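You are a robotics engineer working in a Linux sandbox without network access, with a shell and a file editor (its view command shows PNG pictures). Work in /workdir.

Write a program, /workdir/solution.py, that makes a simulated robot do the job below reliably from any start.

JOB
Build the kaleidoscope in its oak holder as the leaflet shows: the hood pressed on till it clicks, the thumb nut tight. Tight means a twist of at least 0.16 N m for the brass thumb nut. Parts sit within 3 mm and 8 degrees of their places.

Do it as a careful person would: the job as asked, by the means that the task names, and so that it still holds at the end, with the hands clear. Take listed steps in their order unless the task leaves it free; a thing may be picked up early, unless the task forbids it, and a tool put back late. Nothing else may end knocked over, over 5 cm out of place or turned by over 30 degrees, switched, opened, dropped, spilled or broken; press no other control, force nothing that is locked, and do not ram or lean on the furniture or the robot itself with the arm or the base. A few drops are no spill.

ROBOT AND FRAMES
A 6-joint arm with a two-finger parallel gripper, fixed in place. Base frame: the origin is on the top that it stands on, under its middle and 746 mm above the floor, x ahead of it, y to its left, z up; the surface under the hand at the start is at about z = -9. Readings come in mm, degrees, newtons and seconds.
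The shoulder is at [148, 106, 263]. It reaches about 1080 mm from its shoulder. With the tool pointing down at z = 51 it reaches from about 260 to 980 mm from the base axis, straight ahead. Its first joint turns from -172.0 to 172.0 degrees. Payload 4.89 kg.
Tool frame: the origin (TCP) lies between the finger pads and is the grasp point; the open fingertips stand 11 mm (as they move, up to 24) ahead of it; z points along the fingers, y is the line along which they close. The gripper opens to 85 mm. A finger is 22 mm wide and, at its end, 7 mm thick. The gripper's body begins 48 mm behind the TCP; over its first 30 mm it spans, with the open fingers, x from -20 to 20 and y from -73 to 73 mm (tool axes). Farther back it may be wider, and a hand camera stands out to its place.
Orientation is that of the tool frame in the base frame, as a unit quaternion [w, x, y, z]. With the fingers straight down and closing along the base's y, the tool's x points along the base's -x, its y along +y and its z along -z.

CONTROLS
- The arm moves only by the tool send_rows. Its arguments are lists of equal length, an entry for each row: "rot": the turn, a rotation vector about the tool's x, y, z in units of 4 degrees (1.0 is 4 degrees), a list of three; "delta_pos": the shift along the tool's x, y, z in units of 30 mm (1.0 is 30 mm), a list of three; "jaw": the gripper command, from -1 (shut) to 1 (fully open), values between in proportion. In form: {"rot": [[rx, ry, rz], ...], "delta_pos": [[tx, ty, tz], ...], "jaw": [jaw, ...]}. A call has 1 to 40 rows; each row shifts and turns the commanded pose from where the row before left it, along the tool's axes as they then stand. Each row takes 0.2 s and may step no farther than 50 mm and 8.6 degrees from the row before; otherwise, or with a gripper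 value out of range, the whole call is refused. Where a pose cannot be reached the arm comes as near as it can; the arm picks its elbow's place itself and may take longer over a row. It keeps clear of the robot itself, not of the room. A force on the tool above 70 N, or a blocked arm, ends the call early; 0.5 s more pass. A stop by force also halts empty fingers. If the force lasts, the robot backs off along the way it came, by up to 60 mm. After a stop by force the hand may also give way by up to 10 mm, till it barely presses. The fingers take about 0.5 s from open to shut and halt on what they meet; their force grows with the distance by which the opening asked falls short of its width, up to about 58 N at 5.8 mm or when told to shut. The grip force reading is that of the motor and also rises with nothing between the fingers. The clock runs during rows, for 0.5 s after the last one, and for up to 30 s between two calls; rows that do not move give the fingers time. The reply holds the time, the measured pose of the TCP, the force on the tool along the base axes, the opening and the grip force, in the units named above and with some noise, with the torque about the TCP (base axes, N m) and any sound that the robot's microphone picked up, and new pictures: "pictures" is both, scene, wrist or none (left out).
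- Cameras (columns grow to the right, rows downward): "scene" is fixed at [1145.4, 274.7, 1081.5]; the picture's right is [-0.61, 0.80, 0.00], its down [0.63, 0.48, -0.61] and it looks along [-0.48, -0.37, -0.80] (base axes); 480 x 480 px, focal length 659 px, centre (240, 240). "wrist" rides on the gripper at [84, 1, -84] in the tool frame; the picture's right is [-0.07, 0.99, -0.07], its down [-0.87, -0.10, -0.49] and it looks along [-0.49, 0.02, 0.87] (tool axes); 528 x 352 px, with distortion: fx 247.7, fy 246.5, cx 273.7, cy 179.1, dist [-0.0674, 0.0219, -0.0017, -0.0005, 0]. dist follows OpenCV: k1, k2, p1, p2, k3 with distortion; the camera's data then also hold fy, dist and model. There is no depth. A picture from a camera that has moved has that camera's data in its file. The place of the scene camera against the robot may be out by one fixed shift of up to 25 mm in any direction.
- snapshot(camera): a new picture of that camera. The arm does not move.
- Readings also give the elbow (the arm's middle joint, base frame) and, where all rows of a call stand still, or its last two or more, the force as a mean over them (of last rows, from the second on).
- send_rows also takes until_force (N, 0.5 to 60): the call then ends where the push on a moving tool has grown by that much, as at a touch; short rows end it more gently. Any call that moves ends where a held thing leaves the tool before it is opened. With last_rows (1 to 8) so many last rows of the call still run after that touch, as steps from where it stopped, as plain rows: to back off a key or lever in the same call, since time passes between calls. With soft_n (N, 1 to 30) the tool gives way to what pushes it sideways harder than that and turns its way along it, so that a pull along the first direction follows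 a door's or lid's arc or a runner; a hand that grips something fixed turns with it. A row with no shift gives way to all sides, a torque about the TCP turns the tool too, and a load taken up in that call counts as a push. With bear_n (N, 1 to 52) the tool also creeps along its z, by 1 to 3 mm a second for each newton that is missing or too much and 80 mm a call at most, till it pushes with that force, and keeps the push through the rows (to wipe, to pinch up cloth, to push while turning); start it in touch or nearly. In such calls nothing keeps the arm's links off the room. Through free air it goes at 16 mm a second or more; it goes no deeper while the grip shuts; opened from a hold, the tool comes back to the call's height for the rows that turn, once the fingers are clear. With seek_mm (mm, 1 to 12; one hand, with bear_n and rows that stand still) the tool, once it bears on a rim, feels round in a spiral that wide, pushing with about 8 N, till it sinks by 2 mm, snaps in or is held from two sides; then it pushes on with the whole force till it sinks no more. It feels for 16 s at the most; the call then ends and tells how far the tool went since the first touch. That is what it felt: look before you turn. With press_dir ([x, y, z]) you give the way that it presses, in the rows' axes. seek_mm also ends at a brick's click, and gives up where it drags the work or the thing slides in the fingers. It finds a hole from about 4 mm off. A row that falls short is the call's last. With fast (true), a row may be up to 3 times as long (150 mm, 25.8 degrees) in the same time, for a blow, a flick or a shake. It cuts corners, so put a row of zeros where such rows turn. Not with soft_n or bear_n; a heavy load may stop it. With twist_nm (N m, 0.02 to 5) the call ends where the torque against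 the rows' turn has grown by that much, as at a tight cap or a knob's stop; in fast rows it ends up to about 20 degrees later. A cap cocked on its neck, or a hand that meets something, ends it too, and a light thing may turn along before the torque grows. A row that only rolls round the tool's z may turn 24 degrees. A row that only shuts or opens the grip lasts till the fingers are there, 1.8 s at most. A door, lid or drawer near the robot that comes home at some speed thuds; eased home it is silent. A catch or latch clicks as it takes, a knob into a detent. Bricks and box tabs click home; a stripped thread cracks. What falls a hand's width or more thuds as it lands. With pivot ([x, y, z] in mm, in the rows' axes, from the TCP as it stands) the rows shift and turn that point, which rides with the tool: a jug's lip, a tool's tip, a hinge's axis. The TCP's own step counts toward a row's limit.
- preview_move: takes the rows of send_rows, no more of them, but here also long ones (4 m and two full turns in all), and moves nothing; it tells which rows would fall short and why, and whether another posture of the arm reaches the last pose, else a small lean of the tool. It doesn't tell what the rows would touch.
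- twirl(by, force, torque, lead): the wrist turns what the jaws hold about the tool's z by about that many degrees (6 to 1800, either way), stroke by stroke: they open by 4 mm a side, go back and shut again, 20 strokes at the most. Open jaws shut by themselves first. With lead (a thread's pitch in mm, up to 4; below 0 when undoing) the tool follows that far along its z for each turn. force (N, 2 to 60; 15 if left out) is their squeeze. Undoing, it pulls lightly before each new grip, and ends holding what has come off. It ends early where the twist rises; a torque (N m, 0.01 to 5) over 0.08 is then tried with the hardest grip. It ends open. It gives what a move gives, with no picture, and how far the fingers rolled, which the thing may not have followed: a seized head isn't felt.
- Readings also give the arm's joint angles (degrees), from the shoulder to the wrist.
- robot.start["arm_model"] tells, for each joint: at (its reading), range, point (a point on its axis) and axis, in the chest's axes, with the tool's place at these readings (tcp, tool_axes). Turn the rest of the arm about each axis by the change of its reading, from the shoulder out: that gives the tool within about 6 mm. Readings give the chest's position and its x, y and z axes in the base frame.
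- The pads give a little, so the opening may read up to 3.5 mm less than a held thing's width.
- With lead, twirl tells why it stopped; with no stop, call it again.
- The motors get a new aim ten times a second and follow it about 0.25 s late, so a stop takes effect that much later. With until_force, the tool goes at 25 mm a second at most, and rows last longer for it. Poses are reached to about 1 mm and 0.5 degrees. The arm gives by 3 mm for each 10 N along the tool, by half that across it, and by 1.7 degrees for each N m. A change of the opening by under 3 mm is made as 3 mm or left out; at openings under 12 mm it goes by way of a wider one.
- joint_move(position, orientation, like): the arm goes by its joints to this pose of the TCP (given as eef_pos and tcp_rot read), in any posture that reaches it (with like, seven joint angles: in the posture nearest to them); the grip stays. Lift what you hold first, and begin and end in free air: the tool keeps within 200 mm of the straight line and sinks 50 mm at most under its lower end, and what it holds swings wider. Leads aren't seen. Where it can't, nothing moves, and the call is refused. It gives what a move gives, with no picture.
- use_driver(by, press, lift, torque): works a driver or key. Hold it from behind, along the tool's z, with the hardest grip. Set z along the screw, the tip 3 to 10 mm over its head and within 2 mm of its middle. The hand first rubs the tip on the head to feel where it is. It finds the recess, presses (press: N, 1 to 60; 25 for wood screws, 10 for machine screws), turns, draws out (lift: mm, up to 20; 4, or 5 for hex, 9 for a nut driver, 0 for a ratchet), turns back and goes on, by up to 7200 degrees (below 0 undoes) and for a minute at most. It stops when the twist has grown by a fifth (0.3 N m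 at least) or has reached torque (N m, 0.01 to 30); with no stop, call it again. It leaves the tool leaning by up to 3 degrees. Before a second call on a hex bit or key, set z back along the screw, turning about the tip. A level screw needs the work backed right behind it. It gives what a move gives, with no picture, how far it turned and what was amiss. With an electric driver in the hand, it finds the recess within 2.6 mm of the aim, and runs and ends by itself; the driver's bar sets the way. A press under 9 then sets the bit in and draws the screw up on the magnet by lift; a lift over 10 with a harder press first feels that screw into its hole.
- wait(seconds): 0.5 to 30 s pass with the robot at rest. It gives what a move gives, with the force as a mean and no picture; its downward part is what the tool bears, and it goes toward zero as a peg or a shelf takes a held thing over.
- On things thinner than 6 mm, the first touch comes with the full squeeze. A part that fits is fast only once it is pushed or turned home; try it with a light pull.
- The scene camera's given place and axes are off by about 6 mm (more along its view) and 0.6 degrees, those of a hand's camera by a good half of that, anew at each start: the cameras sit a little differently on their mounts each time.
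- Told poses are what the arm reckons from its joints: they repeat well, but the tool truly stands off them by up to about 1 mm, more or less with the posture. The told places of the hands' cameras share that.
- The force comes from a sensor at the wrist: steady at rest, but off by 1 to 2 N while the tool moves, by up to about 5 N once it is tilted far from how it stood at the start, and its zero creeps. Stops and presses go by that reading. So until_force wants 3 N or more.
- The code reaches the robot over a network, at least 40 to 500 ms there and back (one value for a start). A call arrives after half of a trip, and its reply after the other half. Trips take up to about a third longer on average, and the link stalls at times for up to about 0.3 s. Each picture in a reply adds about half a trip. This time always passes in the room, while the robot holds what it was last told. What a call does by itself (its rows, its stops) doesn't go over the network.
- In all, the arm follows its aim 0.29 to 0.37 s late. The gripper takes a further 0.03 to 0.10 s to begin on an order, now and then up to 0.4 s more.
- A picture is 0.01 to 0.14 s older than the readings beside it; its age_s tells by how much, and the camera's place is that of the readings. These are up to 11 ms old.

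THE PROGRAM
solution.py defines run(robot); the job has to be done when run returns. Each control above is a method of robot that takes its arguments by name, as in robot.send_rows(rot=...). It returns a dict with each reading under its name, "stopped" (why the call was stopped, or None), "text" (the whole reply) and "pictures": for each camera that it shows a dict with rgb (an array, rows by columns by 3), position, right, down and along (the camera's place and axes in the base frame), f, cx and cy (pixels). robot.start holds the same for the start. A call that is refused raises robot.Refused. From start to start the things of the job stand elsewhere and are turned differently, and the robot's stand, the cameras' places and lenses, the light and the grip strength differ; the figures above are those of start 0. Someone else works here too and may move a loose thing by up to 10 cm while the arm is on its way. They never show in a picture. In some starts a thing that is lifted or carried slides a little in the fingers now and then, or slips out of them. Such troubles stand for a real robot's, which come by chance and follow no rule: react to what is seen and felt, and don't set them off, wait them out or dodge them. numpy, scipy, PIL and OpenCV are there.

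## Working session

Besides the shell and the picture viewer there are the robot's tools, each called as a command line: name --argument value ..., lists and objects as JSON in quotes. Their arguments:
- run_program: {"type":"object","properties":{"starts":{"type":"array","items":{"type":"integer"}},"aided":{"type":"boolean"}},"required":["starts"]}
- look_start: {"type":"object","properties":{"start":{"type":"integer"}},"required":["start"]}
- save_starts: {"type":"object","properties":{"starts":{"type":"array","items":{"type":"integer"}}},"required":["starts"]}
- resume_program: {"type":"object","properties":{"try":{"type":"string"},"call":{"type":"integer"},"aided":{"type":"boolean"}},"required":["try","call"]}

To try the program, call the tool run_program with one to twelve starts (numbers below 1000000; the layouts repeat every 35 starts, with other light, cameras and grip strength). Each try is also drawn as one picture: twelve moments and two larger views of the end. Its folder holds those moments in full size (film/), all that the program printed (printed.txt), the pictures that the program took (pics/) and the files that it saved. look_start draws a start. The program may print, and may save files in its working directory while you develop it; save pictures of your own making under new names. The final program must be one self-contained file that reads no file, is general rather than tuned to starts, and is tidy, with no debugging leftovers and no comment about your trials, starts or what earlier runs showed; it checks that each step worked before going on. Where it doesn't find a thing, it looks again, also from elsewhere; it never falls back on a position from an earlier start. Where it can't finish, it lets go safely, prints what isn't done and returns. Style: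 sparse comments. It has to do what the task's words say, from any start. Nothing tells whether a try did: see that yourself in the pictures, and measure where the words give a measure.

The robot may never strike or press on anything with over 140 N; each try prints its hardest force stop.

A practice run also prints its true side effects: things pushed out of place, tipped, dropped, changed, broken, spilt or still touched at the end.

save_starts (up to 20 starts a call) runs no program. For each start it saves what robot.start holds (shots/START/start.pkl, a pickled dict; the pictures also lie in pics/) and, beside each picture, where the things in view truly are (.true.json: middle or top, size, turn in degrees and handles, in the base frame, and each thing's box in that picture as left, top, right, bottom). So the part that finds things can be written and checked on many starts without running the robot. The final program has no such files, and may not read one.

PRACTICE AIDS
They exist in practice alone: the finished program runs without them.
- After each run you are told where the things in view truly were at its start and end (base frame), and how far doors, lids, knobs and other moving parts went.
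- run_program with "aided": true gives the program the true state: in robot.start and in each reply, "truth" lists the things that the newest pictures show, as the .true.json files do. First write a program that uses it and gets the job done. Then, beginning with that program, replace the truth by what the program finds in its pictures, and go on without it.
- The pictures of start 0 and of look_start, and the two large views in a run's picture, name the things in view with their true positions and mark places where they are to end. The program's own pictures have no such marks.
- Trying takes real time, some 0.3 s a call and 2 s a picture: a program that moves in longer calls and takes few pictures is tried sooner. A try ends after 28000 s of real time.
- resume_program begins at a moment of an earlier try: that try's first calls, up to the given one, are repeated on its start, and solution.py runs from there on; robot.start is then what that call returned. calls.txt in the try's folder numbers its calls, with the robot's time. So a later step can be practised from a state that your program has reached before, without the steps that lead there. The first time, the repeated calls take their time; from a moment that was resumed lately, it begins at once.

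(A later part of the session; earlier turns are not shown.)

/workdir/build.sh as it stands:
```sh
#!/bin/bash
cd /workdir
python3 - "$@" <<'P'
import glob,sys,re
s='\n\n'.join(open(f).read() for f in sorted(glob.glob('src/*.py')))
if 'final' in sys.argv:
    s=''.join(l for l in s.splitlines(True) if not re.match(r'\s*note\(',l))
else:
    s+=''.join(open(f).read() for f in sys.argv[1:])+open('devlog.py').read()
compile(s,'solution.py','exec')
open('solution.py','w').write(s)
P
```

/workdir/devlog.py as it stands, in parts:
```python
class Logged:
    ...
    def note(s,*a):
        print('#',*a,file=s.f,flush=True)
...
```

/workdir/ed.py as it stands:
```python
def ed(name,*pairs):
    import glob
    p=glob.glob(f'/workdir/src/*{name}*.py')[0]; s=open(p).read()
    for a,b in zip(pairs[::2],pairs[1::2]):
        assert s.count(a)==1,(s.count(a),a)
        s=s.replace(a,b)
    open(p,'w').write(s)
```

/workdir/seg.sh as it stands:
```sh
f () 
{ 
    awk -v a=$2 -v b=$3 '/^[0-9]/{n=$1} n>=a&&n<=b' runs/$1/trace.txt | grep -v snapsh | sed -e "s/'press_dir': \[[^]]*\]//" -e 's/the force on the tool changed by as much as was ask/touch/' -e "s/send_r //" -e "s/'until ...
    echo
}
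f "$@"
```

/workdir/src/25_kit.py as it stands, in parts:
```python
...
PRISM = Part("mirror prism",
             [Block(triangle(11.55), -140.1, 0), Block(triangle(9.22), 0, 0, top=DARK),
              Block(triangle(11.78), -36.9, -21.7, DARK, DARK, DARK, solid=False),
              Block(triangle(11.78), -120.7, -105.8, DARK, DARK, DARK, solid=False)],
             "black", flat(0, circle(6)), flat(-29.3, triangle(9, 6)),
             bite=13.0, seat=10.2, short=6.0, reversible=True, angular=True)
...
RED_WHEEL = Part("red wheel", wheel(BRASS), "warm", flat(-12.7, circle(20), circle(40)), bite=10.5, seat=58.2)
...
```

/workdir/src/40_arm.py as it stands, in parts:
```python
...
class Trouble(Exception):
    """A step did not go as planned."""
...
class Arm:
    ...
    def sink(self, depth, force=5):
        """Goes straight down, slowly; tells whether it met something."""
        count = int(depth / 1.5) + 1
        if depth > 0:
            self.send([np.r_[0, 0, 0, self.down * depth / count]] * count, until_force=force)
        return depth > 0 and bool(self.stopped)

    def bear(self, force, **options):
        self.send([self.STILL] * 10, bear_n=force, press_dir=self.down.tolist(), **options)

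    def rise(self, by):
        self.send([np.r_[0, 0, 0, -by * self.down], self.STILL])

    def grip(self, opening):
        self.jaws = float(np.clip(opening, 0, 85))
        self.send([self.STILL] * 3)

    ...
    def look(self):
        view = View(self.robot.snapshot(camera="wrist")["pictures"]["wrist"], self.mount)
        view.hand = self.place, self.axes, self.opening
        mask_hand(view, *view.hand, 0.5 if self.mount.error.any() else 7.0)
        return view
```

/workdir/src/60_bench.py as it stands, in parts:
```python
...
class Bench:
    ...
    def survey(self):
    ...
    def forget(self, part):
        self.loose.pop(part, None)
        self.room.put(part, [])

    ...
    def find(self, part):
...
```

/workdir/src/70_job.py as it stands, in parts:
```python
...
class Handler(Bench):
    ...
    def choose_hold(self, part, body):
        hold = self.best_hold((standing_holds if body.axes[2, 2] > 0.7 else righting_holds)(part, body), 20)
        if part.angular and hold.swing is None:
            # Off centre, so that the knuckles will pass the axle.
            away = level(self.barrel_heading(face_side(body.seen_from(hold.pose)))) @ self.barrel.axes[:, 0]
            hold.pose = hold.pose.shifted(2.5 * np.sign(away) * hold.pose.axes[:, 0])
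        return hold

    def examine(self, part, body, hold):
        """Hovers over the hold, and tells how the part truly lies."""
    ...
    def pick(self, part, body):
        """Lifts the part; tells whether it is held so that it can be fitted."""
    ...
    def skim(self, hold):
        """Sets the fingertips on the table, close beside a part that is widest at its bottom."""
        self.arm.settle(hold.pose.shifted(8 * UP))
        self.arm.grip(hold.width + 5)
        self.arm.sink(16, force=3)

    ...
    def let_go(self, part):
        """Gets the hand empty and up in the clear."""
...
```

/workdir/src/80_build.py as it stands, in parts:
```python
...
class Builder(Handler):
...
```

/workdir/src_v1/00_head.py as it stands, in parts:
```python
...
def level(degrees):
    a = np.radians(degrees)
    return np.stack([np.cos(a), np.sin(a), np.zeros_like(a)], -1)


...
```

```bash
cd /workdir && ./seg.sh 013_start11 58 80 150
```

```text
58 7  1227.0 [386.3, -426.1, 340.5] F [-0.2, 0.4, 0.6] T [-0.07, -0.02, -0.01] o 84.8 0.1  
# spot mirror prism (array([ 352.03, -348.27,    1.86]), 0.98, array([-0.24, -0.97,  0.  ]))
# pose 0.19 (array([ 353., -342.,   15.]), -104, 0, np.float64(-90.0), np.float64(0.0))
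60 3  1234.3 [386.2, -426.1, 340.4] F [-0.5, 0.9, 0.2] T [-0.13, -0.04, 0.0] o 56.0 0.0  
61 15  1238.3 [353.6, -342.4, 242.4] F [-0.3, -0.2, 0.5] T [0.0, -0.02, 0.0] o 56.0 0.0  
62 13 {7} 1247.1 [353.4, -342.1, 60.3] F [-0.5, 0.1, 0.7] T [-0.05, -0.07, -0.01] o 56.0 0.0  
64 6 {7} 1251.3 [338.8, -400.2, 70.5] F [-0.1, 0.2, 0.2] T [-0.06, 0.02, -0.02] o 56.0 0.1  
66 6 {7} 1255.7 [353.8, -342.1, 60.1] F [-0.4, -0.3, 0.3] T [0.04, -0.04, 0.0] o 56.0 0.0  
# close 2 [-0.27 -0.56  0.34] [-0.24 -0.97  0.  ] 0.25 0.92
# pose 0.56 (array([ 353., -343.,   16.]), -104, 0, np.float64(-90.0), np.float64(0.0))
67 4 {7} 1258.9 [352.9, -343.0, 28.3] F [-0.1, -0.4, 0.2] T [0.04, 0.0, 0.01] o 56.0 0.1  
68 2 {5} 1260.2 [352.8, -343.2, 26.5] F [-0.4, -0.7, 0.3] T [0.09, -0.03, 0.02] o 56.0 0.2  
69 2 {5} 1261.5 [353.5, -343.9, 25.7] F [-0.3, -0.1, 0.4] T [0.01, -0.04, 0.01] o 56.0 0.1  
70 2 {5} 1262.8 [353.0, -342.9, 23.6] F [0.0, -0.4, 0.3] T [0.03, -0.01, 0.01] o 56.0 0.1  
71 3  1264.6 [353.1, -342.8, 23.6] F [-0.6, -0.1, 0.4] T [0.0, -0.06, 0.0] o 40.8 0.0  
72 11 {3} 1266.6 [352.9, -342.9, 17.7] F [-0.2, -0.1, 0.9] T [-0.01, 0.0, 0.0] o 40.8 0.0 stopped in row 6: touche 
73 3  1268.3 [353.2, -343.0, 18.7] F [0.4, 0.0, 3.6] T [-0.02, -0.07, 0.01] o 30.8 0.6  
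# TROUBLE the mirror prism is not in the hand [ 353.2 -343.    18.7]
74 3  1270.1 [353.1, -343.0, 17.8] F [-0.2, 0.0, 0.3] T [-0.02, -0.02, 0.02] o 46.8 0.0  
75 14 {7} 1280.4 [353.7, -343.4, 242.0] F [0.0, 0.1, 0.0] T [-0.03, 0.02, 0.0] o 46.8 0.0  
# ===== mirror prism
76 3  1282.1 [353.8, -343.5, 241.9] F [-0.1, 0.1, 0.0] T [-0.04, -0.01, 0.0] o 84.8 0.0  
77 6  1284.3 [389.1, -425.0, 340.6] F [-0.7, -0.8, 0.6] T [0.09, -0.06, 0.0] o 84.8 0.0  
79 7  1287.0 [269.4, -335.4, 339.8] F [-0.5, -1.4, 0.2] T [0.17, -0.05, 0.0] o 84.8 0.1  
```

```bash
cd /workdir && cat > exp5.py <<'E'

def run(robot):
    self=Builder(robot); self.survey(); arm=self.arm
    self.pick(RED_WHEEL,self.find(RED_WHEEL)); self.let_go(RED_WHEEL)
    for mode,under in (('touch',4.3),('touch',8),('bear',4.3),('bear',8),('bear',30)):
        body=self.find(PRISM); self.forget(PRISM); hold=self.choose_hold(PRISM,body); body=self.examine(PRISM,body,hold); hold=self.choose_hold(PRISM,body)
        note('TEST',mode,under,hold.width,self.room.table); self.skim(hold)
        if mode=='bear': arm.bear(6)
        arm.grip(hold.width-under); arm.look()
        for k in (2,3,10): arm.rise(k)
        arm.look(); arm.sink(20,3); arm.grip(56); arm.rise(40)
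E
./build.sh exp5.py
```

```text
(no output)
```

resume_program --try "010_start11" --call 572

```text
start 11: the program ran to its end; ended at 1682 s after 267 calls; force stops 0; side effects: scope warm was dropped, not set down; scope cool was dropped, not set down; scope nut was dropped, not set down; picture: runs/014_start11/film.png
truly, at the start (base frame, mm): mirror prism middle [445.0, -268.0, 59.0], turned -167.0 degrees; long brass sleeve middle [751.0, -302.0, 7.0], turned -157.0 degrees; blue glass wheel middle [446.0, -179.0, 0.0], turned 168.0 degrees; black spacer middle [596.0, -388.0, -4.0], turned -168.0 degrees; red glass wheel middle [359.0, -361.0, 0.0], turned -143.0 degrees; brass end hood middle [791.0, -100.0, 2.0], turned -144.0 degrees; brass thumb nut middle [557.0, -206.0, -1.0], turned -168.0 degrees; kaleidoscope barrel middle [584.0, -280.0, 101.0], turned 178.0 degrees; purple glass petal middle [295.0, -282.0, 0.0], turned 172.0 degrees; pink glass lozenge middle [225.0, -277.0, 1.0], turned -155.0 degrees; orange glass petal middle [287.0, -138.0, 0.0], turned 154.0 degrees; pink glass lozenge middle [269.0, -417.0, 1.0], turned 151.0 degrees; teal glass lozenge middle [218.0, -177.0, 1.0], turned 159.0 degrees; kaleidoscope leaflet middle [541.0, -545.0, 110.0], turned 175.0 degrees; yellow glass petal middle [172.0, -391.0, 0.0], turned 169.0 degrees; grinder coolant bottle middle [710.0, -193.0, 57.0], turned -137.0 degrees
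truly, at the end (base frame, mm): mirror prism middle [356.0, -349.0, 7.0], turned 166.0 degrees; long brass sleeve middle [501.0, -224.0, -2.0], turned 157.0 degrees; blue glass wheel middle [500.0, -161.0, 0.0], turned 167.0 degrees; black spacer middle [589.0, -188.0, -4.0], turned -158.0 degrees; red glass wheel middle [418.0, -363.0, 0.0], turned -136.0 degrees; brass end hood middle [467.0, -407.0, 15.0], turned -95.0 degrees; brass thumb nut middle [560.0, -140.0, -1.0], turned 180.0 degrees; purple glass petal middle [295.0, -282.0, 0.0], turned 172.0 degrees; pink glass lozenge middle [269.0, -417.0, 1.0], turned 151.0 degrees; pink glass lozenge middle [225.0, -277.0, 1.0], turned -155.0 degrees; yellow glass petal middle [172.0, -391.0, 0.0], turned 169.0 degrees; teal glass lozenge middle [218.0, -177.0, 1.0], turned 159.0 degrees; orange glass petal middle [287.0, -138.0, 0.0], turned 154.0 degrees; kaleidoscope barrel middle [584.0, -280.0, 101.0], turned 178.0 degrees; kaleidoscope leaflet middle [541.0, -545.0, 110.0], turned 175.0 degrees; rose frame middle [11.0, -296.0, 0.0], turned 171.0 degrees
```

```bash
cd /workdir && awk '/^[0-9]/{n=$1} /^#/&&n>44&&n<125{print n,substr($0,1,150)}' runs/014_start11/trace.txt | grep -v spot; grep -A14 TEST runs/014_start11/trace.txt | grep -v -e "force': [57]" -e snapsh | sed -e "s/'press_dir': \[[^]]*\]//" -e 's/T \[[^]]*\]//' | cut -c1-110 | head -60
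```

```text
46 # calibrate 2350 [-0.81 -0.42  2.3   0.23  0.12 -0.19] 0.2903565476891242
46 # fine [ 584.41 -277.93  131.71] [0.89 0.89 0.97] -92.27396265774193 0.8159004793770998
46 # table -8.015641458142767 [-8.58 -8.3  -8.7  -8.38 -9.26 -8.54]
59 # pose 1.0 (array([ 414., -367.,   21.]), -60, 0, None, np.float64(0.0))
66 # close 2 [ 0.05 -0.77  0.21] [0. 0. 1.] 0 0.84
66 # pose 1.25 (array([ 414., -368.,   21.]), -60, 0, None, np.float64(0.0))
71 # last [-0.01 -0.5   0.  ] 0.92 [0.58 0.55 0.08]
73 # in hand [-0.07 -0.29 -0.44] 0.03 0.95
76 # in hand [ 0.03  0.38 -0.01] 0.2 0.89
76 # pose 1.43 (array([ 420., -360.,   22.]), -60, 0, None, np.float64(-0.18))
79 # in hand [-0.17  0.39  0.28] 0.12 0.97
84 # set down -0.9911486762642472
100 # pose 0.24 (array([ 351., -354.,   15.]), 76, 0, np.float64(-89.99999999999999), np.float64(0.0))
107 # close 2 [-0.01 -0.02  0.54] [-0.24 -0.97  0.  ] 0.28 0.96
107 # pose 0.54 (array([ 351., -354.,   16.]), 76, 0, np.float64(-89.99999999999999), np.float64(0.0))
107 # TEST touch 4.3 35.495068013057995 -8.55672309870875
# TEST touch 4.3 35.495068013057995 -8.55672309870875
112 send_r 3  1356.4 [350.1, -354.6, 23.7] F [-0.5, -0.4, 0.1]  o 40.5 0.0  
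113 send_r 11 {'until_force': 3} 1358.4 [350.5, -354.8, 17.9] F [-0.3, -0.4, 0.5]  o 40.5 0.0 stopped in row 6
114 send_r 3  1360.1 [350.5, -354.9, 18.1] F [-0.1, -0.6, 1.2]  o 31.5 0.2  
116 send_r 2  1361.8 [350.5, -354.8, 20.0] F [-0.2, -0.2, 0.1]  o 31.2 0.0  
117 send_r 2  1363.2 [350.6, -354.7, 22.5] F [0.0, -0.2, -0.1]  o 31.2 0.0  
118 send_r 2  1364.5 [350.6, -354.6, 32.5] F [-0.1, -0.2, 0.0]  o 31.2 0.0  
120 send_r 14 {'until_force': 3} 1368.3 [350.7, -355.0, 17.8] F [-0.3, -0.5, 0.7]  o 31.5 1.0 stopped in row 1
121 send_r 3  1370.0 [350.7, -355.0, 17.9] F [-0.3, -0.1, 0.6]  o 56.5 0.1  
--
# TEST touch 8 35.49506801305801 -8.55672309870875
147 send_r 3  1432.3 [350.4, -354.3, 23.4] F [-0.2, -0.4, 0.1]  o 40.5 0.1  
148 send_r 11 {'until_force': 3} 1434.3 [350.5, -354.5, 17.8] F [-0.1, -0.5, 0.6]  o 40.5 0.0 stopped in row 6
149 send_r 3  1436.1 [350.7, -354.7, 19.5] F [0.0, 0.3, 4.8]  o 30.0 11.8  
151 send_r 2  1437.8 [350.6, -354.7, 19.6] F [0.1, -0.5, 0.5]  o 29.5 12.4  
152 send_r 2  1439.0 [350.6, -354.5, 22.8] F [-0.2, 0.1, 0.4]  o 26.5 3.4 stopped in row 2: the held thing lef
153 send_r 2  1440.3 [350.4, -354.6, 32.4] F [0.0, -0.4, -0.2]  o 28.8 0.0  
155 send_r 14 {'until_force': 3} 1443.9 [350.8, -354.8, 22.1] F [-0.6, 2.3, 9.6]  o 27.2 17.0 stopped in row 1
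156 send_r 3  1446.2 [350.9, -355.2, 22.7] F [-0.4, -0.2, 0.2]  o 56.0 0.1  
--
# TEST bear 4.3 35.495068013058 -8.55672309870875
182 send_r 3  1508.2 [351.1, -354.5, 23.3] F [-0.3, -0.3, 0.4]  o 40.8 0.0  
183 send_r 11 {'until_force': 3} 1510.2 [351.4, -354.6, 17.5] F [-0.2, -0.3, 0.5]  o 40.8 0.1 stopped in row 6
184 send_r 10 {'bear_n': 6, } 1513.1 [352.2, -354.7, 17.4] F [-0.2, 1.2, 6.2]  o 40.8 0.2  
185 send_r 3  1514.8 [352.4, -355.7, 18.7] F [0.1, -0.4, 8.0]  o 31.2 1.1  
187 send_r 2  1516.5 [352.2, -355.6, 18.7] F [0.8, -1.6, 2.5]  o 31.2 0.8  
188 send_r 2  1517.9 [351.5, -354.6, 20.4] F [-0.1, -0.4, -0.4]  o 30.8 0.1  
189 send_r 2  1519.2 [351.7, -354.5, 29.9] F [0.2, -0.2, -0.3]  o 30.8 0.1  
191 send_r 14 {'until_force': 3} 1522.6 [351.8, -354.5, 18.8] F [-0.4, -0.6, 0.2]  o 30.8 0.1 stopped in row 1
--
# TEST bear 8 35.495068013058 -8.55672309870875
218 send_r 3  1586.5 [352.1, -355.5, 23.3] F [-0.4, -0.3, 0.3]  o 40.8 0.0  
219 send_r 11 {'until_force': 3} 1588.6 [352.2, -355.4, 17.7] F [-0.3, -0.2, 0.3]  o 40.8 0.1 stopped in row 7
220 send_r 10 {'bear_n': 6, } 1591.5 [352.8, -355.7, 17.4] F [-0.5, 0.6, 6.0]  o 41.2 0.4  
221 send_r 3  1593.3 [353.0, -355.9, 19.0] F [0.8, -0.3, 9.3]  o 30.5 16.2  
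223 send_r 2  1595.7 [352.1, -354.9, 18.1] F [-0.6, 1.0, 4.2]  o 37.2 0.5  
224 send_r 2  1597.3 [352.6, -355.4, 20.9] F [0.0, -0.2, 0.9]  o 28.5 4.6 stopped in row 1: the held thing lef
225 send_r 2  1598.7 [352.7, -355.4, 30.7] F [0.1, -0.2, -0.4]  o 27.2 0.0  
227 send_r 14 {'until_force': 3} 1601.6 [352.7, -355.6, 21.9] F [-0.1, -0.2, 0.4]  o 27.2 0.2 stopped in row 9
--
# TEST bear 30 35.495068013057995 -8.55672309870875
254 send_r 3  1665.5 [353.0, -355.1, 23.5] F [-0.2, -0.3, 0.6]  o 40.5 0.0  
255 send_r 11 {'until_force': 3} 1667.5 [353.3, -355.1, 17.8] F [-0.1, -0.5, 0.6]  o 40.5 0.1 stopped in row 7
256 send_r 10 {'bear_n': 6, } 1670.5 [353.6, -355.2, 17.5] F [-0.5, 0.5, 5.6]  o 40.5 0.7  
257 send_r 3  1672.2 [354.1, -356.0, 19.6] F [1.7, 0.9, 11.6]  o 29.5 72.3  
259 send_r 2  1674.0 [354.1, -356.3, 22.4] F [2.7, 2.1, 13.8]  o 26.5 71.1  
260 send_r 2  1675.3 [354.1, -355.8, 24.5] F [0.6, -0.2, 11.4]  o 24.0 71.9  
261 send_r 2  1676.6 [353.9, -356.1, 33.4] F [0.8, -1.2, 8.2]  o 14.5 59.7  
263 send_r 14 {'until_force': 3} 1678.5 [354.1, -356.0, 34.5] F [-0.7, 0.1, 3.9]  o 12.8 49.8 stopped in row 3
```

```bash
cd /workdir && python3 - <<'E'
from ed import ed
ed('bench','''        self.on_table = [body.place * [1, 1, 0] for body in self.bodies]
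''','''        self.on_table = np.vstack([self.barrel.place + 200 * level(np.arange(0.0, 360, 60)),
                                   *(body.place for body in self.loose.values())]) * [1, 1, 0]
''')
ed('job','''0.88 * np.array(self.on_table) + 0.12 * np.mean(self.on_table, 0)''','''0.88 * self.on_table + 0.12 * self.on_table.mean(0)''','''        arm.sink(12, force=3)
        note("set down"''','''        if not arm.sink(16, force=3):
            raise Trouble(f"nothing bears the {part.name} here")
        note("set down"''')
E
sed -i 's/    self.pick(RED_WHEEL/    self.on_table=np.array([[690,-340,0],[740,-330,0.]])\n    self.pick(RED_WHEEL/' exp5.py; ./build.sh exp5.py
```

```text
(no output)
```

resume_program --try "010_start11" --call 572

```text
start 11: the program ran to its end; ended at 1671 s after 267 calls; force stops 0; side effects: scope warm was dropped, not set down; scope cool was dropped, not set down; scope nut was dropped, not set down; picture: runs/015_start11/film.png
truly, at the start (base frame, mm): mirror prism middle [445.0, -268.0, 59.0], turned -167.0 degrees; long brass sleeve middle [751.0, -302.0, 7.0], turned -157.0 degrees; blue glass wheel middle [446.0, -179.0, 0.0], turned 168.0 degrees; black spacer middle [596.0, -388.0, -4.0], turned -168.0 degrees; red glass wheel middle [359.0, -361.0, 0.0], turned -143.0 degrees; brass end hood middle [791.0, -100.0, 2.0], turned -144.0 degrees; brass thumb nut middle [557.0, -206.0, -1.0], turned -168.0 degrees; kaleidoscope barrel middle [584.0, -280.0, 101.0], turned 178.0 degrees; purple glass petal middle [295.0, -282.0, 0.0], turned 172.0 degrees; pink glass lozenge middle [225.0, -277.0, 1.0], turned -155.0 degrees; orange glass petal middle [287.0, -138.0, 0.0], turned 154.0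 degrees; pink glass lozenge middle [269.0, -417.0, 1.0], turned 151.0 degrees; teal glass lozenge middle [218.0, -177.0, 1.0], turned 159.0 degrees; kaleidoscope leaflet middle [541.0, -545.0, 110.0], turned 175.0 degrees; yellow glass petal middle [172.0, -391.0, 0.0], turned 169.0 degrees; grinder coolant bottle middle [710.0, -193.0, 57.0], turned -137.0 degrees
truly, at the end (base frame, mm): mirror prism middle [352.0, -347.0, 7.0], turned 166.0 degrees; long brass sleeve middle [501.0, -224.0, -2.0], turned 157.0 degrees; blue glass wheel middle [500.0, -161.0, 0.0], turned 167.0 degrees; black spacer middle [589.0, -188.0, -4.0], turned -158.0 degrees; red glass wheel middle [740.0, -340.0, 0.0], turned -124.0 degrees; brass end hood middle [465.0, -406.0, 15.0], turned -91.0 degrees; brass thumb nut middle [560.0, -140.0, -1.0], turned 180.0 degrees; purple glass petal middle [295.0, -282.0, 0.0], turned 172.0 degrees; pink glass lozenge middle [269.0, -417.0, 1.0], turned 151.0 degrees; pink glass lozenge middle [225.0, -277.0, 1.0], turned -155.0 degrees; yellow glass petal middle [172.0, -391.0, 0.0], turned 169.0 degrees; teal glass lozenge middle [218.0, -177.0, 1.0], turned 159.0 degrees; orange glass petal middle [287.0, -138.0, 0.0], turned 154.0 degrees; kaleidoscope barrel middle [584.0, -280.0, 101.0], turned 178.0 degrees; kaleidoscope leaflet middle [541.0, -545.0, 110.0], turned 175.0 degrees; rose frame middle [11.0, -296.0, 0.0], turned 171.0 degrees
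```

```bash
cd /workdir && grep -A14 TEST runs/015_start11/trace.txt | grep -v -e "force': [57]" -e snapsh | sed -e "s/'press_dir': \[[^]]*\]//" -e 's/T \[[^]]*\]//' -e 's/send_r//' | cut -c1-110 | head -60
```

```text
# TEST touch 4.3 35.47893294507797 -8.552930510115935
112  3  1358.8 [353.1, -343.3, 23.5] F [-0.2, -0.3, 0.1]  o 40.0 0.1  
113  11 {'until_force': 3} 1361.3 [353.4, -343.6, 13.9] F [-0.7, -0.2, 1.5]  o 40.0 0.0 stopped in row 9: the 
114  3  1363.2 [353.3, -343.6, 16.3] F [-1.0, 1.6, 8.2]  o 33.2 19.1  
116  2  1365.0 [353.3, -343.7, 16.3] F [-0.6, 0.4, 2.7]  o 33.2 18.8  
117  2  1366.7 [352.6, -342.8, 19.1] F [0.1, -0.6, 0.4]  o 31.2 0.0 stopped in row 2: the held thing left the 
118  2  1368.0 [352.5, -342.5, 29.4] F [-0.1, -0.2, -0.1]  o 31.2 0.1  
120  14 {'until_force': 3} 1371.2 [352.7, -342.8, 18.2] F [-0.5, -0.5, 0.6]  o 31.2 0.0 stopped in row 10: the
121  3  1373.0 [352.7, -342.8, 18.3] F [-0.4, -0.1, 0.3]  o 56.5 0.1  
--
# TEST touch 8 35.478932945077965 -8.552930510115935
147  3  1430.8 [352.7, -343.2, 23.4] F [-0.5, -0.6, 0.7]  o 40.5 0.1  
148  11 {'until_force': 3} 1433.3 [352.8, -343.1, 14.1] F [-0.4, -0.3, 0.6]  o 40.5 0.0 stopped in row 9: the 
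149  3  1435.2 [352.8, -343.4, 15.6] F [-0.9, 1.0, 5.9]  o 33.5 43.4  
151  2  1437.0 [352.8, -343.4, 15.8] F [-0.3, -0.2, 1.0]  o 33.5 41.6  
152  2  1438.9 [352.7, -343.4, 20.0] F [0.0, -0.1, 3.0]  o 29.2 19.8  
153  2  1440.1 [352.5, -343.1, 28.9] F [-0.1, -0.1, -0.2]  o 32.0 3.0 stopped in row 2: the held thing left th
155  14 {'until_force': 3} 1442.9 [352.8, -342.8, 21.5] F [-0.1, -0.5, 0.3]  o 27.5 0.6 stopped in row 8: the 
156  3  1444.7 [352.9, -342.8, 21.5] F [0.0, -0.1, 0.0]  o 56.8 0.1  
--
# TEST bear 4.3 35.478932945077965 -8.552930510115935
182  3  1502.8 [352.5, -342.5, 23.2] F [0.0, -0.3, -0.2]  o 40.5 0.0  
183  11 {'until_force': 3} 1505.3 [352.7, -342.7, 13.9] F [-0.1, -0.3, 0.7]  o 40.5 0.1 stopped in row 8: the 
184  10 {'bear_n': 6, } 1508.2 [352.9, -342.7, 13.8] F [-0.6, 0.7, 6.3]  o 40.5 1.0  
185  3  1510.0 [353.0, -343.1, 15.1] F [-0.2, 0.7, 9.1]  o 34.5 21.7  
187  2  1511.7 [353.0, -343.1, 15.1] F [-0.6, -0.2, 3.3]  o 34.5 21.6  
188  2  1513.8 [353.3, -342.7, 17.7] F [-0.3, -0.7, 0.9]  o 31.5 0.2 stopped in row 2: the held thing left the
189  2  1515.1 [353.0, -342.7, 27.8] F [-0.2, 0.0, 0.0]  o 31.5 0.0  
191  14 {'until_force': 3} 1518.3 [352.8, -343.0, 17.6] F [-0.2, -0.4, 0.5]  o 31.5 1.1 stopped in row 10: the
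--
# TEST bear 8 35.47893294507797 -8.552930510115935
218  3  1578.2 [353.1, -343.7, 23.0] F [-0.2, -0.3, 0.0]  o 40.5 0.1  
219  11 {'until_force': 3} 1580.8 [353.3, -343.3, 14.0] F [-0.3, 0.3, 0.9]  o 40.5 0.3 stopped in row 9: the f
220  10 {'bear_n': 6, } 1583.7 [353.3, -343.3, 14.0] F [-0.9, 1.3, 6.5]  o 40.5 0.7  
221  3  1585.6 [353.3, -343.7, 16.3] F [-0.5, 1.4, 11.2]  o 32.8 43.7  
223  2  1587.3 [353.1, -343.3, 17.7] F [-0.3, 0.6, 9.8]  o 31.5 32.2  
224  2  1588.7 [353.1, -343.3, 17.7] F [-0.3, 0.0, 3.2]  o 31.5 32.4  
225  2  1589.7 [352.9, -343.1, 27.2] F [-0.2, -0.2, 0.0]  o 26.8 0.0 stopped in row 2: the held thing left the
227  14 {'until_force': 3} 1592.2 [353.0, -343.3, 22.2] F [-0.4, -0.1, 1.1]  o 26.8 0.3 stopped in row 6: the 
--
# TEST bear 30 35.47893294507797 -8.552930510115935
254  3  1651.3 [352.8, -342.5, 23.7] F [-0.5, -0.3, 0.3]  o 40.5 0.0  
255  11 {'until_force': 3} 1654.0 [352.7, -342.6, 13.9] F [-0.8, -0.3, 0.8]  o 40.5 0.1 stopped in row 9: the 
256  10 {'bear_n': 6, } 1656.9 [352.8, -342.6, 13.9] F [-1.2, 1.0, 6.3]  o 40.5 0.2  
257  3  1658.8 [353.0, -343.2, 15.8] F [-1.2, 2.2, 11.3]  o 33.2 69.0  
259  2  1661.2 [353.0, -343.2, 18.2] F [0.0, -0.1, 11.0]  o 30.8 69.6  
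260  2  1662.5 [353.0, -343.0, 19.8] F [0.8, -1.1, 6.5]  o 29.2 57.5  
261  2  1664.5 [353.0, -342.6, 32.3] F [-1.3, 1.6, 14.6]  o 15.5 60.0  
263  14 {'until_force': 3} 1666.2 [353.1, -342.5, 33.6] F [-0.6, 0.2, 4.4]  o 14.0 50.0 stopped in row 2: the 
```

```bash
cd /workdir && cat build.sh && wc -l src/*
```

```text
#!/bin/bash
cd /workdir
python3 - "$@" <<'P'
import glob,sys,re
s='\n\n'.join(open(f).read() for f in sorted(glob.glob('src/*.py')))
if 'final' in sys.argv:
    s=''.join(l for l in s.splitlines(True) if not re.match(r'\s*note\(',l))
else:
    s+=''.join(open(f).read() for f in sys.argv[1:])+open('devlog.py').read()
compile(s,'solution.py','exec')
open('solution.py','w').write(s)
P
   46 src/00_head.py
  160 src/10_camera.py
  194 src/20_shape.py
   75 src/25_kit.py
   42 src/30_hand.py
  165 src/40_arm.py
   91 src/45_room.py
  126 src/50_search.py
  202 src/60_bench.py
   87 src/65_holds.py
  210 src/70_job.py
  198 src/80_build.py
 1596 total
```

```bash
cd /workdir && cat src/00_head.py src/25_kit.py src/30_hand.py src/40_arm.py
```

```text
"""Builds the kaleidoscope: prism, hood, sleeve, wheel, spacer, wheel, thumb nut."""
import itertools
from contextlib import suppress
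from dataclasses import dataclass, replace
from functools import cached_property

import cv2
import numpy as np
from scipy import ndimage
from scipy.optimize import least_squares
from scipy.sparse import coo_matrix
from scipy.sparse.csgraph import connected_components
from scipy.spatial import cKDTree
from scipy.spatial.transform import Rotation

UP = np.array([0.0, 0.0, 1.0])
PIXEL = 0.5


def unit(v):
    return v / np.linalg.norm(v, axis=-1, keepdims=True)


def level(degrees):
    a = np.radians(degrees)
    return np.stack([np.cos(a), np.sin(a), np.zeros_like(a)], -1)


def bearing(v):
    return np.degrees(np.arctan2(v[1], v[0]))


def wrap(angle, period=360.0):
    return (angle + period / 2) % period - period / 2


def turn(degrees):
    return cv2.Rodrigues(np.radians(np.asarray(degrees, float)))[0]


def ramp(x, zero, one):
    return np.clip((x - zero) / (one - zero), 0, 1)


def apart(a, b):
    return np.linalg.norm(a[..., :2] - b[..., :2], axis=-1)
# ---------------------------------------------------------------- the kit's proportions
# Each model has its origin in the middle of its top face. Width and height are measured on the barrel.

RIM_HEIGHT, AXLE_X, AXLE_TOP, AXLE_FOOT = 144.2, 30.4, 71.0, -16.0
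BARREL = [Block(triangle(15.6), -90, -22, side=BLUE),
          Block(triangle(15.6), -22, 0, top=BLUE),
          Block(triangle(13.1), 0, 0, top=ANY),
          Block(triangle(18.6, 2.5), -19, -12),
          Block(rectangle(17, 38, 7.5), -20, AXLE_FOOT, top=BRASS),
          Block(circle(2.72, AXLE_X), AXLE_FOOT, AXLE_TOP - 1.5, top=ANY, side=ANY)]
AXLE_END = [Block(circle(2.72), -11, -1.5, top=ANY, side=ANY)]
HOLDER = [Block(rectangle(-56, 41, 48), -RIM_HEIGHT, -134), Block(rectangle(-12, 12, 70), -RIM_HEIGHT, -135),
          Block(triangle(24, 8), -134, -90)]


def bore(height):
    return [Block(circle(3.03), 0, 0, top=DARK), Block(circle(3.03), -height, -height, bottom=DARK)]


def plain(outline, height, cue):
    return Block(outline, -height, 0, cue, cue, cue, creases=True)


def wheel(cue):
    return [Block(circle(9.87), -12.7, 0, BRASS, creases=True), *bore(16.5),
            Block(circle(47.1), -12.7, -12.7, cue), Block(circle(50), -16.5, -12.8)]


@dataclass(eq=False)
class Part:
    name: str
    blocks: list  # the first is the one to grip
    tint: str
    patch: np.ndarray  # points that show the tint when it stands
    flank: np.ndarray = None  # and when it lies on its side
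    bite: float = 0.0  # how far down from the top the pads reach
    seat: float = 0.0  # height of its top over the barrel's rim when it is in place
    short: float = 3.0  # how far short of that it may be when it is first put on
    steady: float = 0.0  # the lean from which it still drops onto its foot
    reversible: bool = False
    angular: bool = False

    @property
    def height(self):
        return -min(b.z0 for b in self.blocks)

    @property
    def tilts(self):
        return [0] if self.flank is None else [0, 90] if self.reversible else [0, 90, 180]

    def marks(self, body):
        return body.world(self.patch if abs(body.axes[2, 2]) > 0.7 or self.flank is None else self.flank)


PRISM = Part("mirror prism",
             [Block(triangle(11.55), -140.1, 0), Block(triangle(9.22), 0, 0, top=DARK),
              Block(triangle(11.78), -36.9, -21.7, DARK, DARK, DARK, solid=False),
              Block(triangle(11.78), -120.7, -105.8, DARK, DARK, DARK, solid=False)],
             "black", flat(0, circle(6)), flat(-29.3, triangle(9, 6)),
             bite=13.0, seat=10.2, short=6.0, reversible=True, angular=True)
HOOD = Part("hood", [plain(triangle(19.08, 4.9), 21.6, BRASS), Block(triangle(10.9, 2), 0, 0, top=PALE),
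                     Block(triangle(16.9, 3), -21.6, -21.6, bottom=ANY)],
            "brass", flat(0, triangle(15, 4), triangle(15, 18)), flat(-11, triangle(15, 4)),
            bite=14.0, seat=13.8, short=6.3, steady=36, angular=True)
SLEEVE = Part("sleeve", [plain(circle(7.65), 31.7, BRASS), *bore(31.7)],
              "brass", flat(0, circle(5.4)), np.vstack([flat(z, circle(4)) for z in (-4, -28)]),
              bite=9.0, seat=16.0, short=11.0, steady=10, reversible=True)
BLUE_WHEEL = Part("blue wheel", wheel(BLUE), "cool", flat(-12.7, circle(20), circle(40)), bite=10.5, seat=32.5)
SPACER = Part("spacer", [plain(circle(8.74), 9.1, DARK), *bore(9.1)],
              "black", flat(0, circle(6)), flat(-4.5, circle(6)), bite=7.2, seat=41.7, steady=36, reversible=True)
RED_WHEEL = Part("red wheel", wheel(BRASS), "warm", flat(-12.7, circle(20), circle(40)), bite=10.5, seat=58.2)
NUT = Part("thumb nut", [plain(circle(13.45), 10.1, BRASS), *bore(14.5),
                         Block(circle(6.8), -14.5, -10.1, side=ANY, bottom=ANY, creases=True)],
           "brass", flat(0, circle(6), circle(11)), flat(-5, circle(10)), bite=9.5, seat=73.4, short=8.5, steady=10)
ORDER = PRISM, HOOD, SLEEVE, BLUE_WHEEL, SPACER, RED_WHEEL, NUT
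# ---------------------------------------------------------------- the hand's shape

def tip_depth(opening):
    """How far the fingertips stand ahead of the TCP."""
    return np.sqrt(57.5 ** 2 - (opening / 2 - 5.5) ** 2) - 33.0


def hand_hulls(opening):
    """Convex pieces of the gripper as rows of (half width, y, z) in the tool frame."""
    y, z = opening / 2, tip_depth(opening)
    finger = [[(11, y, z), (11, y + 8, z), (11, y + 13, z - 20), (11, y, z - 38), (11, y + 15, z - 38)],
              [(19.5, y, z - 38), (19.5, y + 14, z - 37), (14, y + 32, z - 45), (14, 70, z - 85),
               (19.5, 40, -75), (19.5, 3, -75)]]
    palm = [(20, -30, -50), (20, 30, -50), (36, -35, -72), (36, 35, -72)]
    return [np.array(piece) * [1, side, 1] for piece in finger for side in (1, -1)] + [np.array(palm)]


def mask_hand(view, place, axes, opening, margin):
    hand = np.zeros_like(view.clear)
    for hull in hand_hulls(opening):
        corners = np.vstack([hull, hull * [-1, 1, 1]])
        corners = np.vstack([corners + margin * way * e for e in np.eye(3) for way in (1, -1)])
        outline = cv2.convexHull(np.clip(view.project(place + corners @ axes.T), -3000, 3000).astype(np.int32))
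        cv2.fillConvexPoly(hand, outline, 1)
    hand[[0, -1]] = hand[:, [0, -1]] = 1
    view.clear = 1 - cv2.dilate(hand, np.ones((3, 3), np.uint8))


def balls_at(centres, radius, wanted):
    """Rows of centre, radius and the room wanted round it."""
    centres = centres.reshape(-1, 3)
    return np.column_stack([centres, np.tile([radius, wanted], (len(centres), 1))])


def hand_balls(opening):
    y, z = opening / 2, tip_depth(opening)
    finger = np.array([(6.5, y + 4, z - 5, 5, 3), (5, y + 6, z - 15, 7, 5), (4, y + 8, z - 28, 9, 7),
                       (7, y + 14, z - 46, 15, 10), (4, y / 2 + 32, z - 64, 19, 12), (4, 40, -68, 25, 15)])
    body = np.array([(0, 0, -78, 33, 15), (0, 0, -105, 41, 20), (0, 0, -140, 42, 20), (0, 0, -175, 42, 20),
                     (0, 0, -210, 42, 20), (90, 0, -96, 27, 20), (58, 0, -112, 22, 20),
                     (-44, 12, -103, 21, 12), (-44, -12, -103, 21, 12)])
    return np.vstack([finger * [i, j, 1, 1, 1] for i in (1, -1) for j in (1, -1)] + [body])
# ---------------------------------------------------------------- the arm

class Trouble(Exception):
    """A step did not go as planned."""


class Missing(Trouble):
    """A thing is nowhere to be seen."""


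@dataclass
class Pose:
    """The TCP's place; the hand camera looks toward the heading, and pitch swings the fingers that way."""
    place: np.ndarray
    heading: float
    pitch: float = 0.0

    @cached_property
    def axes(self):
        return turn([0, 0, self.heading]) @ turn([0, 180 - self.pitch, 0])

    def shifted(self, by):
        return replace(self, place=self.place + by)

    def at_height(self, z):
        return self.shifted((z - self.place[2]) * UP)


def along(poses, step):
    """The poses on the way through these, at most a step or eight degrees apart."""
    for a, b in zip(poses, poses[1:]):
        shift, swing, tilt = b.place - a.place, b.heading - a.heading, b.pitch - a.pitch
        count = int(np.ceil(max(np.linalg.norm(shift) / step, np.hypot(swing, tilt) / 8, b is poses[-1])))
        for share in np.linspace(0, 1, count + 1)[1:]:
            yield Pose(a.place + share * shift, a.heading + share * swing, a.pitch + share * tilt)


class Linkage:
    def __init__(self, start):
        model = start["arm_model"]
        points, axes, tcp = (np.array(model[k], float) for k in ("point", "axis", "tcp"))
        self.hand = (tcp - points[5]) @ axes[6]
        wrist = tcp - self.hand * axes[6]
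        self.shoulder = points[0] + start["chest position"]
        self.offset = (wrist - points[0]) @ axes[1]
        links = np.diff([points[1], points[3], points[4], wrist], axis=0)
        self.upper, self.fore, self.neck = np.linalg.norm(np.cross(links, axes[1]), axis=1)

    def swing(self, wrist):
        """The first joint's angle, which is also the heading with the last joint at its middle."""
        aside = np.arcsin(np.minimum(self.offset / apart(wrist, self.shoulder), 1))
        return bearing((wrist - self.shoulder).T) - np.degrees(aside)

    def unwound(self, pose):
        middle = self.swing(pose.place)
        return replace(pose, heading=middle + wrap(pose.heading - middle))

    def balls(self, places, axes):
        """For tool poses: how well they lie within the joints' ranges, and balls along wrist and forearm."""
        x, y, z = axes.transpose(2, 0, 1)
        wrist = places - self.hand * z
        across = level(self.swing(wrist) + 90)
        neck = np.cross(across, z)
        knuckle = wrist + self.neck * unit(neck)
        end = knuckle - (self.offset - 7) * across
        line, span = unit(end - self.shoulder), np.linalg.norm(end - self.shoulder, axis=1, keepdims=True)
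        roll = np.degrees(np.arctan2(np.sum(neck * y, 1), np.sum(neck * x, 1)))
        ease = np.min([(self.upper + self.fore - 2 - span[:, 0]) / 8, (span[:, 0] - 160) / 20, (171 - abs(roll)) / 6,
                       (apart(wrist, self.shoulder) - self.offset - 60) / 20, (np.linalg.norm(neck, axis=1) - 0.35) * 10])
        foot = (self.upper ** 2 - self.fore ** 2 + span ** 2) / (2 * span)
        elbow = self.shoulder + foot * line + np.sqrt(np.maximum(self.upper ** 2 - foot ** 2, 0)) * np.cross(line, across)
        links = ((wrist - 25 * z, wrist, 2, 45), (wrist, knuckle + 25 * unit(neck), 6, 46), (knuckle, end, 6, 46),
                 (end, elbow, 16, 63))
        return ease, np.vstack([balls_at(np.linspace(a, b, count), radius, 18) for a, b, count, radius in links])


class Arm:
    STILL = [0.0] * 6

    def __init__(self, robot):
        self.robot, self.mount, self.jaws, self.heard = robot, Mount(), 85.0, ""
        self.load = None  # the held part's model in the tool frame
        self.read(robot.start)
        self.eye = (np.array(robot.start["pictures"]["wrist"]["position"]) - self.place) @ self.axes
        self.down = -UP @ self.axes

    def read(self, reply):
        w, x, y, z = reply["tcp_rot"]
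        self.place, self.axes = np.array(reply["eef_pos"], float), Rotation.from_quat([x, y, z, w]).as_matrix()
        self.opening, self.squeeze = reply["opening"], reply["grasp_force"]
        self.stopped = reply["stopped"] or ""
        self.heard += str(reply.get("heard") or "")
        unwound = reply["joint angles"][0] - reply["joint angles"][-1]
        heading = unwound + wrap(bearing(self.axes[:, 1]) - 90 - unwound)
        self.pose = Pose(self.place, heading, bearing([-self.axes[2, 2], self.axes[:, 2] @ level(heading)]))

    def send(self, rows, **options):
        """Sends rows of turn (degrees) and shift (mm) in the tool's axes."""
        for first in range(0, len(rows), 40):
            some = np.array(rows[first:first + 40], float)
            self.read(self.robot.send_rows(rot=(some[:, :3] / 4).tolist(), delta_pos=(some[:, 3:] / 30).tolist(),
                                           jaw=[self.jaws / 42.5 - 1] * len(some), **options))
            if self.stopped:
                break

    @staticmethod
    def row(start, end):
        return np.r_[Rotation.from_matrix(start.axes.T @ end.axes).as_rotvec(degrees=True),
                     (end.place - start.place) @ start.axes]

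    def go(self, *poses, gently=False):
        for stations in (poses, poses[-1:], poses[-1:]):
            way = [self, self.pose, *along([self.pose, *stations], 20 if gently else 36)]
            self.send([self.row(a, b) for a, b in zip(way, way[1:])] + [self.STILL],
                      **({"until_force": 7} if gently else {}))
            if self.stopped and ("left the tool" not in self.stopped or self.load and not self.holding):
                raise Trouble(self.stopped)
            if np.linalg.norm(self.place - poses[-1].place) < 4:
                return
        raise Trouble("the arm fell short")

    def settle(self, pose):
        """Comes down the last bit in steps that average out the arm's scatter."""
        self.go(pose.shifted(4.5 * UP), gently=True)
        self.down = -UP @ pose.axes
        for n in (1, 2, 3):
            miss = self.row(self, pose.shifted((6 - 1.5 * n) * UP))
            self.send([miss / n + np.r_[0, 0, 0, 1.5 * self.down], self.STILL], until_force=5)
            if self.stopped:
                break

    def sink(self, depth, force=5):
        """Goes straight down, slowly; tells whether it met something."""
        count = int(depth / 1.5) + 1
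        if depth > 0:
            self.send([np.r_[0, 0, 0, self.down * depth / count]] * count, until_force=force)
        return depth > 0 and bool(self.stopped)

    def bear(self, force, **options):
        self.send([self.STILL] * 10, bear_n=force, press_dir=self.down.tolist(), **options)

    def rise(self, by):
        self.send([np.r_[0, 0, 0, -by * self.down], self.STILL])

    def grip(self, opening):
        self.jaws = float(np.clip(opening, 0, 85))
        self.send([self.STILL] * 3)

    @property
    def holding(self):
        return self.squeeze > 6 and self.opening > self.jaws + 0.5

    @property
    def held(self):
        return self.load.carried_by(self)

    def twirl(self, **options):
        self.read(self.robot.twirl(**options))
        self.jaws = float(np.clip(self.opening, 0, 85))

    def look(self):
        view = View(self.robot.snapshot(camera="wrist")["pictures"]["wrist"], self.mount)
        view.hand = self.place, self.axes, self.opening
        mask_hand(view, *view.hand, 0.5 if self.mount.error.any() else 7.0)
        return view
```

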